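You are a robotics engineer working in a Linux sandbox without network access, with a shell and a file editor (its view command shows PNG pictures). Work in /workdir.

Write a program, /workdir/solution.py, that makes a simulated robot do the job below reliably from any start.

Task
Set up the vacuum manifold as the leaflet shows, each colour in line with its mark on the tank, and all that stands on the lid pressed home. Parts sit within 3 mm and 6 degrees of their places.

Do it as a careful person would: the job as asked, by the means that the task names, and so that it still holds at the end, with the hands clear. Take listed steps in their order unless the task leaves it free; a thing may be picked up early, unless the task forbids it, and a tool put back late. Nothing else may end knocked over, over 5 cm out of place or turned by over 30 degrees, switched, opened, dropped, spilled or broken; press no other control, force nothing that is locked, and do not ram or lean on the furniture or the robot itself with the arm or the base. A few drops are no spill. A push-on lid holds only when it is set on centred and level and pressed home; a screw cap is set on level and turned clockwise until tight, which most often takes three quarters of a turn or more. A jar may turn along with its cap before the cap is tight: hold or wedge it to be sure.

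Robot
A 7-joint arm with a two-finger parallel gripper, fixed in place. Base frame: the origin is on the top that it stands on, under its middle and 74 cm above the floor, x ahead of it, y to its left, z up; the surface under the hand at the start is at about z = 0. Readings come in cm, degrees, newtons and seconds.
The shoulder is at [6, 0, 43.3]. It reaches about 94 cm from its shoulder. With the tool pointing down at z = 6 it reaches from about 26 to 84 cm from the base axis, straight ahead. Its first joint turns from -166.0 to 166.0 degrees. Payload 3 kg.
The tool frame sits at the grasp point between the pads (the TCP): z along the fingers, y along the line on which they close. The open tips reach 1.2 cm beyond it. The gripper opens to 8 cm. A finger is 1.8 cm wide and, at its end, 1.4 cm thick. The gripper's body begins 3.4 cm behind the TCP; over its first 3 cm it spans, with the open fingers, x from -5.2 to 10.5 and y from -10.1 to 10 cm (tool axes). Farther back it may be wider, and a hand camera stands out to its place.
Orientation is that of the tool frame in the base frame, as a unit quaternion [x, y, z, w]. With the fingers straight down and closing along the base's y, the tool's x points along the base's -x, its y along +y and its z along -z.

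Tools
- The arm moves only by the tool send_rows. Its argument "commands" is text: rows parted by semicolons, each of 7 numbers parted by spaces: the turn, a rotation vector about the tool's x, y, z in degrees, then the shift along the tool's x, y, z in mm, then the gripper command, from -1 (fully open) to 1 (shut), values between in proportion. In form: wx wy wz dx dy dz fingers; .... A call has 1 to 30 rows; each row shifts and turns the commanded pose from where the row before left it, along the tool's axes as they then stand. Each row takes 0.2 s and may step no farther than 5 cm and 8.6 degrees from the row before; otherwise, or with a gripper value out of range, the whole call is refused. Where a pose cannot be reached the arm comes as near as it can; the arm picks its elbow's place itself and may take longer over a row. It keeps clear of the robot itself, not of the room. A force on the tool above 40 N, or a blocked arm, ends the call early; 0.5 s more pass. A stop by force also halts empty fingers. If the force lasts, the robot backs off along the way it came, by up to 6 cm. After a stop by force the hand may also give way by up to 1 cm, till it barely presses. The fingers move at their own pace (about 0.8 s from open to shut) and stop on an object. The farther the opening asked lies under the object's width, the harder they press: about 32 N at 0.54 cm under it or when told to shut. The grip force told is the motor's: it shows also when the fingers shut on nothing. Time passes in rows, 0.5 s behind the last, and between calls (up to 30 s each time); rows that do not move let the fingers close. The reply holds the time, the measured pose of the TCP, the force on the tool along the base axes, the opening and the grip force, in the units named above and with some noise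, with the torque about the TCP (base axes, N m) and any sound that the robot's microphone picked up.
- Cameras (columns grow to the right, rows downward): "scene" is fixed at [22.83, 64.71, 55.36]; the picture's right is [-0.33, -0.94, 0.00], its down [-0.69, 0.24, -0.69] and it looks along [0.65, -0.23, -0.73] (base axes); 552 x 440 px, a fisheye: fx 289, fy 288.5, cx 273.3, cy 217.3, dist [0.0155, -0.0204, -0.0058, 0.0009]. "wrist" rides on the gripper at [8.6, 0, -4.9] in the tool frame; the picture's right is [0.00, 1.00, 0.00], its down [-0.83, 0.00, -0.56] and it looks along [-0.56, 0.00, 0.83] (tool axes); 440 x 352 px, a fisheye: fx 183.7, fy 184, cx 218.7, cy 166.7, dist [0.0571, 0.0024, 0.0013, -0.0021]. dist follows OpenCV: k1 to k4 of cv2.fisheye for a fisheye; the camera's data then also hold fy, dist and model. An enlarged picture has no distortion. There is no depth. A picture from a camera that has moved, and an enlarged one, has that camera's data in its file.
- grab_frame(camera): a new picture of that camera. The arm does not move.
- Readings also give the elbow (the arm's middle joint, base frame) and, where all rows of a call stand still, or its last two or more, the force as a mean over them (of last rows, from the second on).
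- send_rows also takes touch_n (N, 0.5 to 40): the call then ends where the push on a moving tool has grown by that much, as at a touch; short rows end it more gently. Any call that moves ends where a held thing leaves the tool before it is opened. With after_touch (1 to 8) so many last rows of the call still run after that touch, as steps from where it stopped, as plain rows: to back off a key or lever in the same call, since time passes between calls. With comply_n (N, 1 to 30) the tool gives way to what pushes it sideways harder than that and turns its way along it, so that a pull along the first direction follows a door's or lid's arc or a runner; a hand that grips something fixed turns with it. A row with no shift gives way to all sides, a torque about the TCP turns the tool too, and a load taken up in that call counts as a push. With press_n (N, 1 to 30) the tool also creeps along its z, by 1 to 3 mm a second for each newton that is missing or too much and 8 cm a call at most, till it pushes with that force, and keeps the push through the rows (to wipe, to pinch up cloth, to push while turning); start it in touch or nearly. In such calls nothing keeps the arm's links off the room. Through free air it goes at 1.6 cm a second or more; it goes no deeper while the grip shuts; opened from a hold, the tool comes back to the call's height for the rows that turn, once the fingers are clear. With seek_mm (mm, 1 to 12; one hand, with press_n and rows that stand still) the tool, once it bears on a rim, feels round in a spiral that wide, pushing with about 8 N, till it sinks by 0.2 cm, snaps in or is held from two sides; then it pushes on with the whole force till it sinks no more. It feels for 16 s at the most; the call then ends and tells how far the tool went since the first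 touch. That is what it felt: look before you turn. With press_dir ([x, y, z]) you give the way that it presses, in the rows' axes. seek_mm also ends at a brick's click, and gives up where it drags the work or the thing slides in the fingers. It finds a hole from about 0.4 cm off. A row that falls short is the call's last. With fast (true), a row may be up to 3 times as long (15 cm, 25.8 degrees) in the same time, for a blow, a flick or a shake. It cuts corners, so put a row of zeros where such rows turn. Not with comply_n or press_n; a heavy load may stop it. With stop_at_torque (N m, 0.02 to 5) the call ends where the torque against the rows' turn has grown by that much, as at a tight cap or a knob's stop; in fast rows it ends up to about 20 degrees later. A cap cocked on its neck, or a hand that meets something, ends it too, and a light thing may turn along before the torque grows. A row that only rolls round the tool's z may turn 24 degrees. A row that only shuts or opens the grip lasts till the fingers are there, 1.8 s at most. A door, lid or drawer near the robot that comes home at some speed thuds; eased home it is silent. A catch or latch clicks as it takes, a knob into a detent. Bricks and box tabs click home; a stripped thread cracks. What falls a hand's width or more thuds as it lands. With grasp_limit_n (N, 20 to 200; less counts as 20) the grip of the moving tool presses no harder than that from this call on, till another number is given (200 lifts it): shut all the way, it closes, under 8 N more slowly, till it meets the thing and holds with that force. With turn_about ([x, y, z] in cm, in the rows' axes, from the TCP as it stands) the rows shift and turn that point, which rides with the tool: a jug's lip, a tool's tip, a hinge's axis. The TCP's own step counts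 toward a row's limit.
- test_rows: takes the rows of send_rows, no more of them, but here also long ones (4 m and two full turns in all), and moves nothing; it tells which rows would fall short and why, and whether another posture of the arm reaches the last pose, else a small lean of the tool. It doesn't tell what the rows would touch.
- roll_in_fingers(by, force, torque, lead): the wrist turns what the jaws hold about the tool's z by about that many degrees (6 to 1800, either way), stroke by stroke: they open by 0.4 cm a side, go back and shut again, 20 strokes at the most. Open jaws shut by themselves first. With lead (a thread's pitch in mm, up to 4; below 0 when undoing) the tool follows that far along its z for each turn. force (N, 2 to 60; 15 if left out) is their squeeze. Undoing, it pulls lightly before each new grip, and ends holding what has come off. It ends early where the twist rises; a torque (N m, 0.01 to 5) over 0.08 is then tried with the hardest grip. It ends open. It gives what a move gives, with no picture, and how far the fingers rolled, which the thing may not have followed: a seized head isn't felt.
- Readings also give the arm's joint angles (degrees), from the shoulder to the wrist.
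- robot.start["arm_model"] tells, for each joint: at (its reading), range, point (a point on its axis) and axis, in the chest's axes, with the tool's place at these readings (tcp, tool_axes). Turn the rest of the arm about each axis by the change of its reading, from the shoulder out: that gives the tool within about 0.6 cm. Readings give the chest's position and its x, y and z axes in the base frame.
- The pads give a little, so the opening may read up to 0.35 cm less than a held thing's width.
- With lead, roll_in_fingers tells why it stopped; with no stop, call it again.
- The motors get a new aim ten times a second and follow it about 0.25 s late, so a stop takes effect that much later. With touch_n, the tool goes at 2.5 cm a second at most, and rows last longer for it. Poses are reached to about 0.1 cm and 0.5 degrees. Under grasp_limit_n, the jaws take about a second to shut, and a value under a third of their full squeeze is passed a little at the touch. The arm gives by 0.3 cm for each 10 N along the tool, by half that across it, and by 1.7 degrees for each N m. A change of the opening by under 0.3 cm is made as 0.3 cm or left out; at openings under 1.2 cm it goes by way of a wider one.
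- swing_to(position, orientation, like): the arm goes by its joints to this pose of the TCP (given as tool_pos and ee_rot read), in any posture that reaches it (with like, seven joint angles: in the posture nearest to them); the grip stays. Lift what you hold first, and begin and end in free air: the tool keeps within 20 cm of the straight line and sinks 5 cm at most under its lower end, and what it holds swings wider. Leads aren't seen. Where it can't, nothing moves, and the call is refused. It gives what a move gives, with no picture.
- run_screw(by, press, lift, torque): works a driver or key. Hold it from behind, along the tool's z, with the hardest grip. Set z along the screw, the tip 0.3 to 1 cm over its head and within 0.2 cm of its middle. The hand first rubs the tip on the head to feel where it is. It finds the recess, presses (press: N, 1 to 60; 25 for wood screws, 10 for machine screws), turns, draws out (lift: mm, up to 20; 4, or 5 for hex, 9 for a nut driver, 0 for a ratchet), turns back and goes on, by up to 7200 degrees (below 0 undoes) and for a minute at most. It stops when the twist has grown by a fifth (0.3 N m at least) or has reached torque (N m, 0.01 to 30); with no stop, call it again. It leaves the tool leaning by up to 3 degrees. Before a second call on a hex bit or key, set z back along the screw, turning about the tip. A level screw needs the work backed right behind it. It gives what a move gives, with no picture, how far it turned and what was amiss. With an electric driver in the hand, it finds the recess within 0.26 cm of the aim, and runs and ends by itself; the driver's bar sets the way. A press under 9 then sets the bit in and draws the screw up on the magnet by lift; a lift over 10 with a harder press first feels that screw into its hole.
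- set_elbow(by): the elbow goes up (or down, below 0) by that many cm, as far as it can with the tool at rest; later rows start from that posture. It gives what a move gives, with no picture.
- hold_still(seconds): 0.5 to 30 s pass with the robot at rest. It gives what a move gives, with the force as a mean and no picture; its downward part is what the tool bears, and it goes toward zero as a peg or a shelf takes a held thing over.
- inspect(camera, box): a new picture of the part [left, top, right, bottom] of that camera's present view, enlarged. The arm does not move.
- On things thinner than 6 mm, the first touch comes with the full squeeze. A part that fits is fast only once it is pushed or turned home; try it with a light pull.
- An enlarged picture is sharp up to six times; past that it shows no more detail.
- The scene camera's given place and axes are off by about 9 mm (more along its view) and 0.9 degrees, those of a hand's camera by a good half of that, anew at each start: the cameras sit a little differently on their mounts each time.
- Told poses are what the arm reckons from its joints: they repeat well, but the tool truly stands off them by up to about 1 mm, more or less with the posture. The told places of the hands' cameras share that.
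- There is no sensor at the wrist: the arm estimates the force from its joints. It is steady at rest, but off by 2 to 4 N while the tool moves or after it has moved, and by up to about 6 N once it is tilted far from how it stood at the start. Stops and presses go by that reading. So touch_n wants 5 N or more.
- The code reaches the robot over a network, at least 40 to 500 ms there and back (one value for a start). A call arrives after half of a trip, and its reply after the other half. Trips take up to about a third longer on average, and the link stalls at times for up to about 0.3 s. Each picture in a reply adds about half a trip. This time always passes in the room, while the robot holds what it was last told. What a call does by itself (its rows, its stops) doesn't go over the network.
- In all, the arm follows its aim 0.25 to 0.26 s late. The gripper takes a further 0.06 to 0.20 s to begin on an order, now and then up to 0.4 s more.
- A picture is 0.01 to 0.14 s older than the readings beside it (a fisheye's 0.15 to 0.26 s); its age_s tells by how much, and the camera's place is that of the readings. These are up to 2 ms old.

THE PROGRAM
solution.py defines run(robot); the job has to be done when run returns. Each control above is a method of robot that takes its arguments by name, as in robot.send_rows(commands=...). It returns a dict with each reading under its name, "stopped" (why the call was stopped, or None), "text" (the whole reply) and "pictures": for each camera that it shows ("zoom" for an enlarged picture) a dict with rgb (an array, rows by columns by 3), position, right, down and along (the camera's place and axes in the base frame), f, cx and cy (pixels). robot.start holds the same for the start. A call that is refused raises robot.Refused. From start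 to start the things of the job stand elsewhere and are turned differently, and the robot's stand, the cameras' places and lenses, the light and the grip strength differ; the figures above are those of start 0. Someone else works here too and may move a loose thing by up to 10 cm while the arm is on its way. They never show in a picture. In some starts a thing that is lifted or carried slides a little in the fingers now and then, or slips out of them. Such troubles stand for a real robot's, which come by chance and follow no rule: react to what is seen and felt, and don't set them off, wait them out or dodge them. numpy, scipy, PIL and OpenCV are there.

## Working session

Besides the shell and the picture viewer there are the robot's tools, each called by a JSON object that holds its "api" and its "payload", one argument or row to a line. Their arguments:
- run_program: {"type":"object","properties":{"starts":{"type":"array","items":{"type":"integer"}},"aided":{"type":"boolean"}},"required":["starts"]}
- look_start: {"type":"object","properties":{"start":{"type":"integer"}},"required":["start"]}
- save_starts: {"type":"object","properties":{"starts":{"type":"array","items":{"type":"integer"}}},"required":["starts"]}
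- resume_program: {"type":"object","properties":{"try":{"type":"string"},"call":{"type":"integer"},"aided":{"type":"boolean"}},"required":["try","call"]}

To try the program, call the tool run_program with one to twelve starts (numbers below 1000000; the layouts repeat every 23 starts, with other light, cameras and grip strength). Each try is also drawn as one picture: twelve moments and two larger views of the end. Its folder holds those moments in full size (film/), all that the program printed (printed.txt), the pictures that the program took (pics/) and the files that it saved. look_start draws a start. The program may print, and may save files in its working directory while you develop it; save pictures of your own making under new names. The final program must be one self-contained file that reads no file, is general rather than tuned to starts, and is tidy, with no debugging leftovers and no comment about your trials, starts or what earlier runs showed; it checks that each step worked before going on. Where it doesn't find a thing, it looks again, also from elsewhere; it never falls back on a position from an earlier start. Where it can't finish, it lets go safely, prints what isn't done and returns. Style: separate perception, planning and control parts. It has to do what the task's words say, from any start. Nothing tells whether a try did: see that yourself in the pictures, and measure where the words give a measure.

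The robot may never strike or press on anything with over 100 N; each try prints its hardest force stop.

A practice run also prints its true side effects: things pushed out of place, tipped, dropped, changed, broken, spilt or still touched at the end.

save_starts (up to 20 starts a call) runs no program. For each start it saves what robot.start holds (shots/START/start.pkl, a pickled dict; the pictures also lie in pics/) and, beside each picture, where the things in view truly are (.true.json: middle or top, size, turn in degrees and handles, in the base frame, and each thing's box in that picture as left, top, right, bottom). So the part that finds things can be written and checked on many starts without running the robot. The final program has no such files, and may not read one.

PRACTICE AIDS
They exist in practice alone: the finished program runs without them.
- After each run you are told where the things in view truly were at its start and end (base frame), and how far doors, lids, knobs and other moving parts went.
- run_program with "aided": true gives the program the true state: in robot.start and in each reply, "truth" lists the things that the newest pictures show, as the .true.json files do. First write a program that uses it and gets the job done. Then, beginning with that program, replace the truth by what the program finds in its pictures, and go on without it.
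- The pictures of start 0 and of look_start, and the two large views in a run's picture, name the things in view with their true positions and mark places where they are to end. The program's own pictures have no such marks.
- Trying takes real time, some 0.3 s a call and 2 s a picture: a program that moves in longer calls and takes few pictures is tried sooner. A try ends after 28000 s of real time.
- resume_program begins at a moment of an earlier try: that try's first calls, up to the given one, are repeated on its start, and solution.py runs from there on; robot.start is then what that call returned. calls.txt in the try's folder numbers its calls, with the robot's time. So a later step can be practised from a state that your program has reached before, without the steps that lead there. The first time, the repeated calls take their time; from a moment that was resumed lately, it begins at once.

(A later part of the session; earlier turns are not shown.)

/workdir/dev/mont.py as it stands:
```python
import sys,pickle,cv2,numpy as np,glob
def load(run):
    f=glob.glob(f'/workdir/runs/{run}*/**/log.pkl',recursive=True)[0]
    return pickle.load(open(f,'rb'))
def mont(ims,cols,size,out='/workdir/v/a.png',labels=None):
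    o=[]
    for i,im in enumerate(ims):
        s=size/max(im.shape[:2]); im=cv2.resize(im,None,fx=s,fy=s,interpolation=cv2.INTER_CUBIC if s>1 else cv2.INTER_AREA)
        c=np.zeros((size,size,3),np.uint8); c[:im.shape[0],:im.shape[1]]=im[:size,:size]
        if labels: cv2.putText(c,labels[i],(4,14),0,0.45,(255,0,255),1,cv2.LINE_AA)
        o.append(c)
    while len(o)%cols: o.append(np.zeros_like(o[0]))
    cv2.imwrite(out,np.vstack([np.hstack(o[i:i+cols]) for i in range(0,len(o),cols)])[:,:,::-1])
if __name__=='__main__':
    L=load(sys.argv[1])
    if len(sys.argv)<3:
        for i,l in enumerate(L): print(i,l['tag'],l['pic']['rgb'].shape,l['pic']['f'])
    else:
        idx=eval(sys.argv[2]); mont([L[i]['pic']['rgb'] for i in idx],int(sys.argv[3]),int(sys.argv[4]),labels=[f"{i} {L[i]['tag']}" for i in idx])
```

View /workdir/start0/pics/000_scene.png

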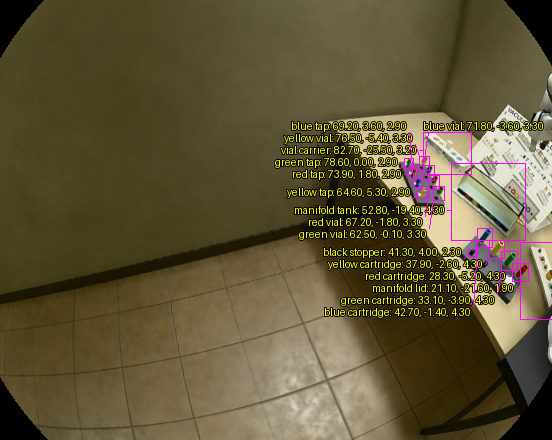

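```bash
cd /workdir; for r in 003 004 005 006 007; do echo == $r; python3 dev/mont.py $r | awk '{printf "%s:%s ", $1,$2}'; echo; done; cat shots/0/pics/000_scene.true.json | head -c 1500; cat dev/lay.py
```

```text
== 003

== 004
0:hand0 1:hand90 2:hand90n 3:f 4:fingers 5:base 6:green 7:green 8:gauge 9:black 10:black 11:blue 12:blue 13:blue 14:blue 15:carrier 16:carrier 17:tank 18:tank 19:lid 20:lid 21:lid 
== 005
0:tank 1:tank 2:tank 3:tank 4:tank 5:carrier 6:carrier 7:carrier 8:carrier 9:carrier 10:trayA 11:trayA 12:trayA 13:trayA 14:trayA 15:trayB 16:trayB 17:trayB 18:lid 19:plate 
== 006
0:lid 1:lid 2:lid 3:plate 4:plate 5:plate 6:plate 7:cart 8:cart 9:cart 10:cart 11:stop 12:stop 13:stop 14:stop 15:gauge 16:gauge 17:gauge 18:gauge 19:vial 20:vial 21:vial 22:vial 23:tap 24:tap 25:tap 26:tap 
== 007
0:side 1:front 2:front 3:at 4:shut 5:held 6:at 7:shut 8:held 9:at 10:shut 11:held 
{"time_s": 0.0, "things": [{"name": "manifold tank", "centre": [52.8, -19.4, 4.3], "size": [27.1, 10.0, 8.6], "yaw": -165.0, "tilt": 0, "foot_top_z": [0.0, 8.6], "box": [451, 163, 525, 240]}, {"name": "vial carrier", "centre": [82.7, -25.5, 3.2], "size": [21.6, 6.2, 6.4], "yaw": -178.0, "tilt": 0, "foot_top_z": [0.0, 6.4], "box": [423, 132, 471, 174]}, {"name": "manifold lid", "centre": [21.1, -21.6, 1.9], "size": [23.4, 8.0, 3.8], "yaw": 151.0, "tilt": 0, "foot_top_z": [0.0, 3.8], "box": [520, 242, 565, 319]}, {"name": "red vial", "centre": [67.2, -1.8, 3.3], "size": [1.6, 1.6, 5.8], "yaw": 159.0, "tilt": 0, "foot_top_z": [0.4, 6.2], "box": [429, 175, 439, 189]}, {"name": "yellow vial", "centre": [76.5, -5.4, 3.3], "size": [1.6, 1.6, 5.8], "yaw": 159.0, "tilt": 0, "foot_top_z": [0.4, 6.2], "box": [419, 156, 429, 170]}, {"name": "green vial", "centre": [62.5, -0.1, 3.3], "size": [1.6, 1.6,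 5.8], "yaw": 159.0, "tilt": 0, "foot_top_z": [0.4, 6.2], "box": [433, 186, 444, 200]}, {"name": "blue vial", "centre": [71.8, -3.6, 3.3], "size": [1.6, 1.6, 5.8], "yaw": 159.0, "tilt": 0, "foot_top_z": [0.4, 6.2], "box": [423, 165, 434, 180]}, {"name": "red tap", "centre": [73.9, 1.8, 2.9], "size": [1.6, 2.2, 3.8], "yaw": 159.0, "tilt": 0, "foot_top_z": [1.0, 4.8], "box": [408, 167, 417, 178]}, {"name": "red cartridge", "centre": [28.3, -5.2, 4.3], "size": [2.0, 2.0, 6.6], "yaw": -165.0, "tilt": 0, "foot_top_z": [1.0, 7.6], "box": [512, 263, 528, 281]}, {"name": "yellow tap", "centre": [64.import json,pickle,numpy as np,sys
sys.path.insert(0,'/workdir/dev')
from mont import load
np.set_printoptions(precision=1,suppress=True,linewidth=200)
L=load('004')
def bp(pic,u,v,z,s=1):
    d=pic['right']*(u*s-pic['cx'])/pic['f']+pic['down']*(v*s-pic['cy'])/pic['f']+pic['along']
    return pic['position']+d*(z-pic['position'][2])/d[2]
for u,v in [(1383,960),(1214,705),(1470,628)]: print(bp(L[5]['pic'],u-1040,v-520,10,552/520))
for z in (4,5,6,7): print(bp(L[5]['pic'],1383-1040,1012-520,z,552/520))
for i in range(23):
    t={}
    for c in ('scene','wrist'):
        for x in json.load(open(f'/workdir/shots/{i}/pics/000_{c}.true.json'))['things']: t[x['name']]=x
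    P=lambda n: np.array(t[n]['centre'][:2])
    S=np.array([6,0])
    def pol(n):
        d=P(n)-S; az=np.degrees(np.arctan2(d[1],d[0])); return '%4.1f %4.0f'%(np.hypot(*d),(t[n]['yaw']+180-az+180)%360-180)
    def rel(n,ref):
        if n not in t: return None
        a=np.radians(t[ref]['yaw']); d=P(n)-P(ref); return np.array([d@[np.cos(a),np.sin(a)],d@[-np.sin(a),np.cos(a)]])
    print('%2d'%i,'lid',pol('manifold lid'),'| tank',pol('manifold tank'),'| car',pol('vial carrier'),'| redc',pol('red cartridge'),P('red cartridge'),'| yv',pol('yellow vial'),'|',[int(round(rel(c+' vial','red vial')[0])) for c in ('yellow','green','blue')],[int(round(rel(c+' cartridge','red cartridge')[0])) for c in ('yellow','green','blue')],rel('red tap','red vial'),rel('black stopper','red cartridge'),rel('vacuum gauge','red cartridge'), t.get('vacuum gauge',{}).get('size',''),t.get('vacuum gauge',{}).get('foot_top_z',''))Traceback (most recent call last):
  File "/workdir/dev/mont.py", line 15, in <module>
    L=load(sys.argv[1])
  File "/workdir/dev/mont.py", line 3, in load
    f=glob.glob(f'/workdir/runs/{run}*/**/log.pkl',recursive=True)[0]
      ~~~~~~~~~~~~~~~~~~~~~~~~~~~~~~~~~~~~~~~~~~~~~~~~~~~~~~~~~~~~^^^
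IndexError: list index out of range
```

```bash
cd /workdir; python3 dev/mont.py 005 "[0,2,3,5,7,10,12,15,16,17,18,19]" 4 380
```

```text
(no output)
```

View /workdir/v/a.png

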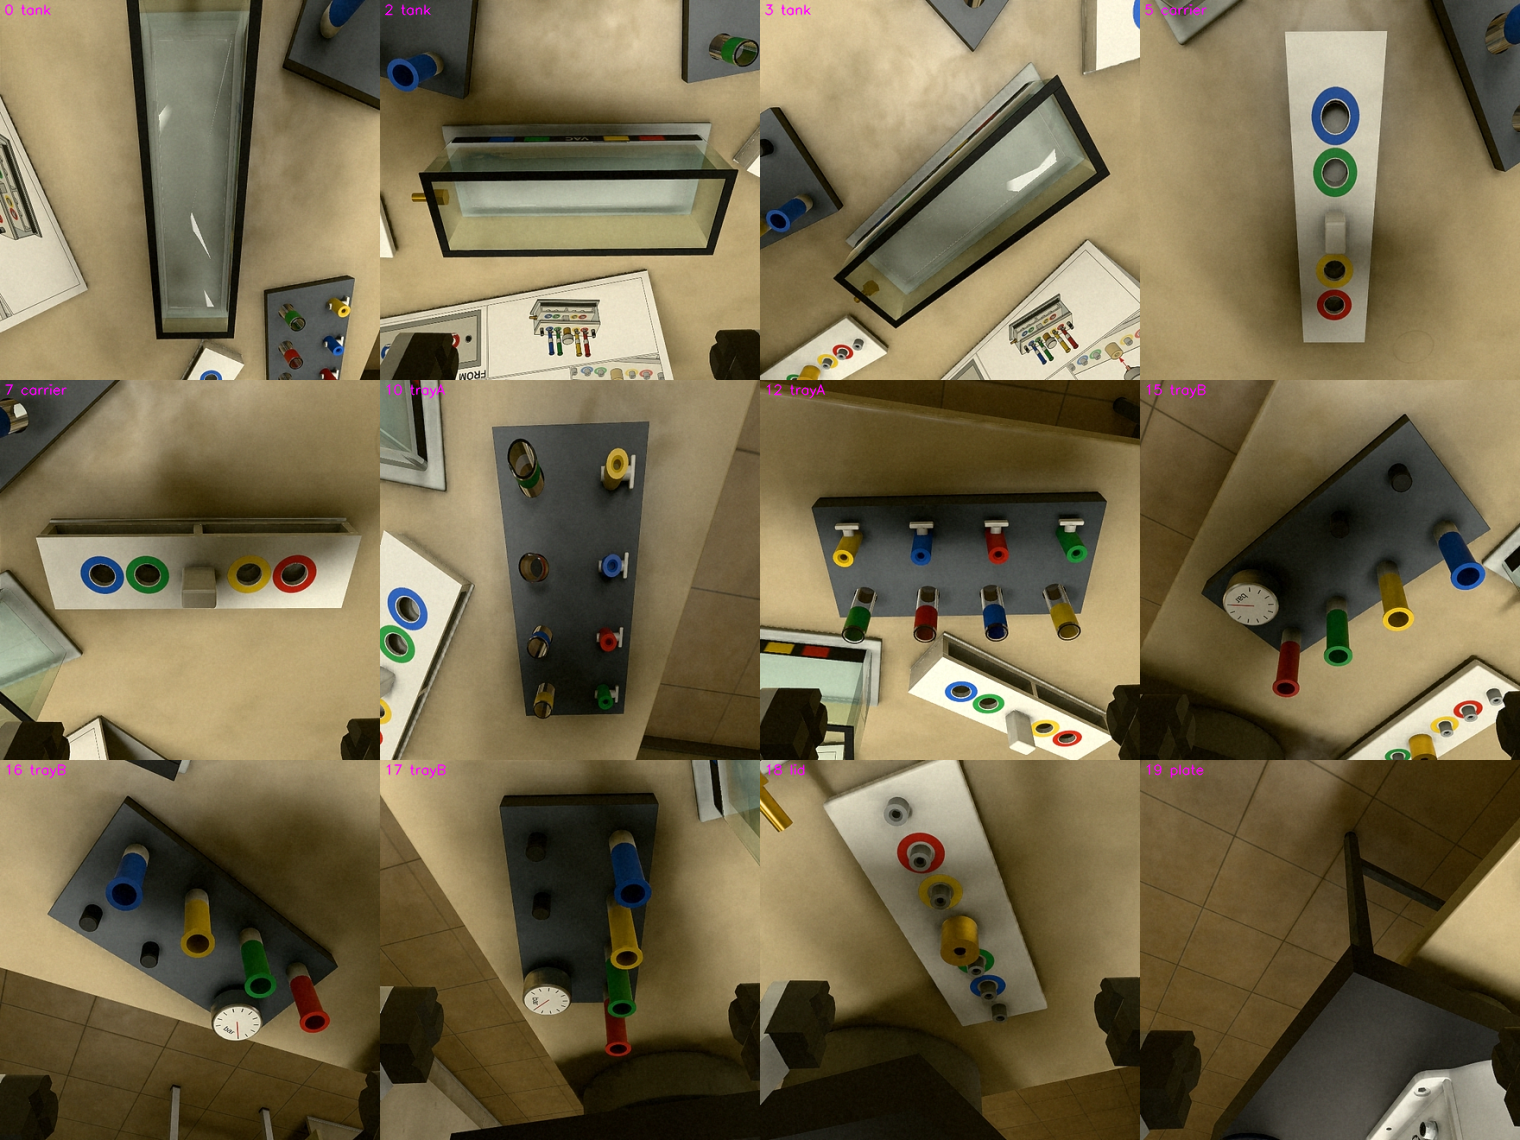

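```bash
cd /workdir; python3 dev/mont.py 006 "[7,8,9,10,11,12,13,14,15,16,17,18,19,20,21,22,23,24,25,26]" 5 320
```

```text
(no output)
```

View /workdir/v/a.png

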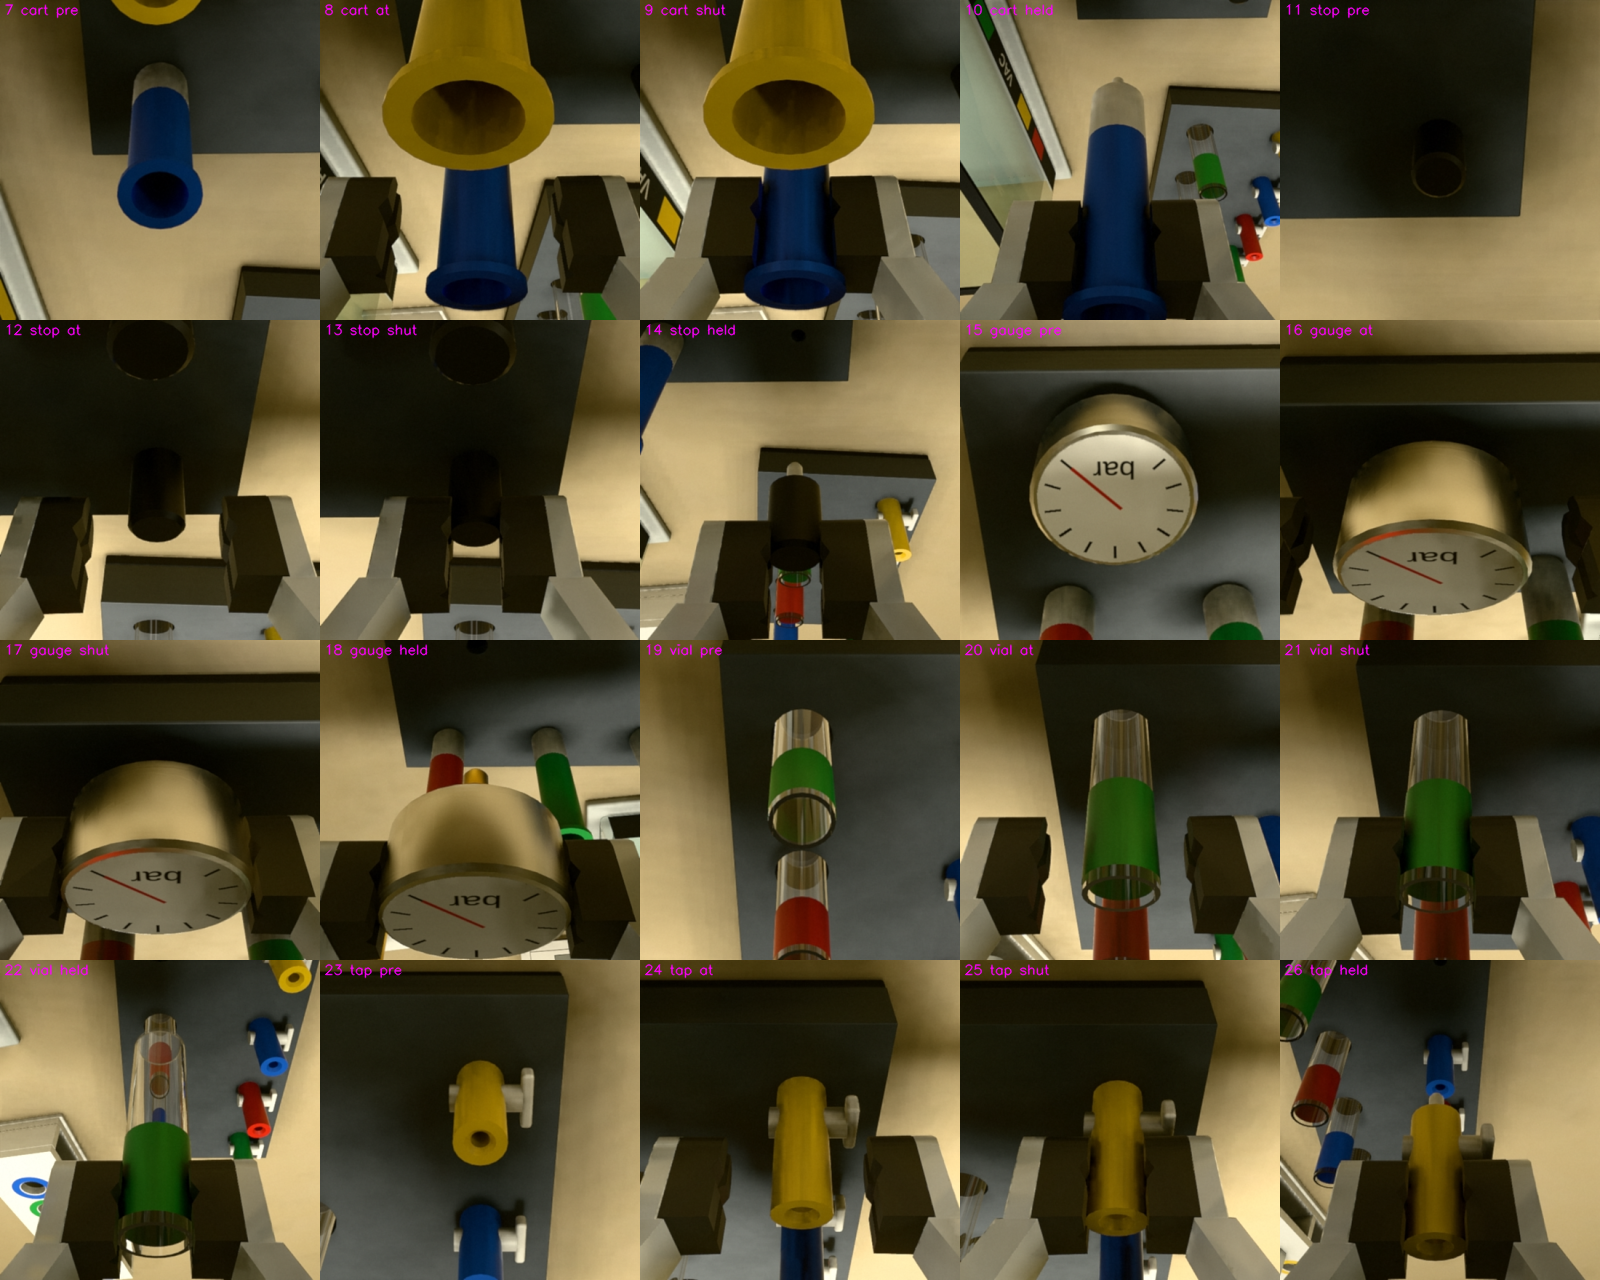

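```bash
cd /workdir; python3 - <<'E'
import pickle,numpy as np
np.set_printoptions(precision=2,suppress=True,linewidth=200)
for i in (0,5):
    d=pickle.load(open(f'shots/{i}/start.pkl','rb'))
    print(d.keys()); print(d['arm_model']); print(d['text'][:1500])
E
cat runs/006*/calls.txt | head -30; tail -20 runs/006*/printed.txt; ls runs/006*
```

```text
dict_keys(['stopped', 'text', 'time_s', 'tool_pos', 'ee_rot', 'wrist_force', 'torque', 'opening', 'finger_force', 'joint angles', 'elbow', 'chest position', 'chest axes', 'pictures', 'arm_model'])
{'at': [-26.0, 0.22, -0.22, 140.88, 0.0, 38.88, -26.22], 'range': [[-164.0, 164.0], [-99.0, 99.0], [-164.0, 164.0], [6.0, 174.0], [-164.0, 164.0], [-33.0, 179.0], [-209.0, 119.0]], 'point': [[6.0, 0.0, 0.0], [6.0, 0.0, 0.0], [6.11, -0.05, 31.6], [13.51, -3.7, 31.57], [40.9, -17.19, 6.86], [40.9, -17.19, 6.86], [48.8, -21.08, -3.83]], 'axis': [[0.0, 0.0, 1.0], [0.4384, 0.8988, 0.0], [0.0035, -0.0017, 1.0], [0.4419, 0.897, 0.0], [0.5632, -0.2775, -0.7783], [0.442, 0.897, 0.0], [0.0002, -0.0001, -1.0]], 'slides': [False, False, False, False, False, False, False], 'tcp': [48.8, -21.09, -13.83], 'tool_axes': [[-1.0, 0.0002, -0.0002], [0.0002, 1.0, -0.0001], [0.0002, -0.0001, -1.0]]}
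time_s: 0.0
tool_pos: [48.79, -21.09, 29.45]
ee_rot: [0.0, 1.0, 0.0, 0.0]
wrist_force: [0.0, 0.0, 0.0]
torque: [0.0, 0.0, 0.0]
opening: 7.99
finger_force: 0.1
joint angles: [-26.0, 0.2, -0.2, 140.9, 0.0, 38.9, -26.2]
elbow: [13.5, -3.7, 74.89]
chest position: [-0.0, 0.0, 43.29]
chest axes: [[1.0, 0.0, 0.0], [0.0, 1.0, 0.0], [0.0, 0.0, 1.0]]
dict_keys(['stopped', 'text', 'time_s', 'tool_pos', 'ee_rot', 'wrist_force', 'torque', 'opening', 'finger_force', 'joint angles', 'elbow', 'chest position', 'chest axes', 'pictures', 'arm_model'])
{'at': [3.76, -13.35, 1.89, 144.23, 0.51, 49.1, 5.29], 'range': [[-164.0, 164.0], [-99.0, 99.0], [-164.0, 164.0], [6.0, 174.0], [-164.0, 164.0], [-33.0, 179.0], [-209.0, 119.0]], 'point': [[6.0, 0.0, 0.0], [6.0, 0.0, 0.0], [-1.28, -0.48, 30.75], [6.71, 0.32, 32.65], [40.99, 3.53, 13.75], [40.99, 3.53, 13.75], [49.75, 4.33, 3.05]], 'axis': [[0.0, 0.0, 1.0], [-0.0655, 0.9979, 0.0], [-0.2303, -0.0151, 0.973], [-0.0975, 0.9952, -0.0076], [0.7528, 0.0687, -0.6546], [-0.0917, 0.9958, -0.0008], [0.0003, -0.0008, -1.0]], 'slides': [False, False, False, False, False, False, False], 'tcp': [49.76, 4.32, -6.95], 'tool_axes': [[-1.0, 0.0005, -0.0003], [0.0005, 1.0, -0.0008], [0.0003, -0.0008, -1.0]]}
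time_s: 0.0
tool_pos: [49.77, 4.3, 36.35]
ee_rot: [0.0, 1.0, 0.0, 0.0]
wrist_force: [0.0, 0.0, 0.0]
torque: [0.0, 0.0, 0.0]
opening: 7.99
finger_force: 0.2
joint angles: [3.8, -13.3, 1.9, 144.2, 0.5, 49.1, 5.3]
elbow: [6.7, 0.3, 76.01]
chest position: [-0.01, 0.0, 43.3]
chest axes: [[1.0, -0.0002, 0.0], [0.0002, 1.0, 0.0], [0.0, 0.0, 1.0]]
1 0.8 s send_rows
2 4.3 s swing_to
3 5.2 s send_rows
4 5.4 s inspect
5 7.0 s swing_to
6 7.9 s send_rows
7 8.1 s inspect
8 9.8 s swing_to
9 10.7 s send_rows
10 10.9 s inspect
11 13.8 s swing_to
12 14.7 s send_rows
13 14.9 s inspect
14 15.2 s grab_frame
15 17.4 s swing_to
16 18.3 s send_rows
17 18.5 s inspect
18 18.9 s grab_frame
19 23.8 s swing_to
20 24.7 s send_rows
21 26.3 s swing_to
22 27.2 s send_rows
23 28.5 s send_rows
24 28.7 s inspect
25 30.0 s send_rows
26 31.6 s send_rows
27 31.8 s inspect
28 33.2 s send_rows
29 33.5 s inspect
30 35.7 s send_rows
go [ 51.8 -36.5  14.2] err [-0.06  0.01  0.02] [ 0.16  0.04 -0.  ] q [-37.3  33.8  -1.2 118.2   1.6  28.2  20.3] F [2.5, -0.1, -2.4] stop None []
go [ 51.8 -36.5  14.2] err [-0.03  0.    0.01] [ 0.06  0.1  -0.  ] q [-37.3  33.9  -1.2 118.1   1.6  28.2  20.3] F [2.3, -0.1, -2.2] stop None []
1.46
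go [ 51.8 -36.5   8.2] err [ 0.03 -0.03  0.03] [ 0.1  -0.06 -0.  ] q [-37.3  42.3  -1.1 114.9   2.2  22.8  19.9] F [2.7, -0.9, -0.5] stop None []
go [ 51.8 -36.5   5.9] err [ 0.02 -0.04  0.09] [ 0.1  -0.06 -0.  ] q [-37.3  45.5  -1.1 113.4   2.3  21.1  19.8] F [1.4, 1.3, 1.2] stop stopped in row 1: the force on the tool changed by as much as was asked; the commanded pose now lies on the row's line, as far along as the tool got []
grip 3.2 3.17 0.1 [0.7, 1.4, -0.7] [51.79, -36.52, 5.97]
go [ 51.8 -36.5  15.2] err [-0.05  0.09  0.04] [0. 0. 0.] q [-36.5  32.4  -1.9 118.8   2.3  28.8  19.9] F [1.8, 0.5, -0.7] stop None []
swing [ 56.56 -33.72  13.8 ] err [-0.04 -0.06 -0.03] q [-32.   37.   -1.7 113.    2.2  30.1  24.7] ik [-33.69  36.96   0.   112.94  -0.01  30.1   26.32] 0.0 None
grip 3 3.17 0.0 [3.1, -0.1, -0.1] [56.56, -33.7, 13.78]
go [ 56.56 -33.72   6.8 ] err [ 0.07 -0.01 -0.03] [ 0.1  -0.06 -0.  ] q [-32.   46.6  -1.5 108.9   2.8  24.6  24.4] F [2.1, -0.1, 1.0] stop None []
go [ 56.56 -33.72   4.6 ] err [-0.05  0.03  0.04] [ 0.1  -0.06 -0.  ] q [-33.1  49.6  -0.5 107.6   1.2  22.9  25.4] F [1.7, 0.8, -0.3] stop None []
grip 0 1.22 44.8 [2.0, 0.4, -0.4] [56.52, -33.69, 4.6]
go [ 56.56 -33.72   7.8 ] err [ 0.01 -0.01  0.03] [ 0.1  -0.06 -0.  ] q [-33.   45.   -0.7 109.8   1.4  25.2  25.3] F [3.1, -1.2, -2.2] stop None []
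go [ 56.56 -33.72  12.8 ] err [-0.07 -0.02  0.01] [ 0.06  0.1  -0.  ] q [-32.7  38.2  -1.  112.6   1.5  29.3  25.2] F [2.0, -0.3, -0.3] stop None []
go [ 56.56 -33.72  12.8 ] err [-0.03 -0.04  0.02] [ 0.1  -0.06 -0.  ] q [-32.7  38.3  -1.  112.5   1.5  29.2  25.2] F [2.3, 0.2, -0.8] stop None []
1.22
go [ 56.56 -33.72   6.8 ] err [0.01 0.02 0.01] [ 0.1  -0.06 -0.  ] q [-32.6  46.5  -0.9 109.1   1.9  24.4  25. ] F [1.9, 0.3, -0.4] stop None []
go [ 56.56 -33.72   4.5 ] err [-0.    0.06  0.04] [ 0.1  -0.06 -0.  ] q [-32.6  49.7  -0.9 107.5   2.1  22.8  24.9] F [0.9, 1.4, 0.6] stop None []
grip 3 3.02 0.1 [1.0, 0.5, 0.3] [56.57, -33.67, 4.53]
go [ 56.56 -33.72  13.8 ] err [-0.    0.06  0.04] [ 0.1  -0.06 -0.  ] q [-31.9  36.9  -1.7 113.    2.2  30.1  24.8] F [3.2, -0.1, -1.2] stop None []
calls.txt
film
film.png
log.pkl
pics
printed.txt
solution.py
```

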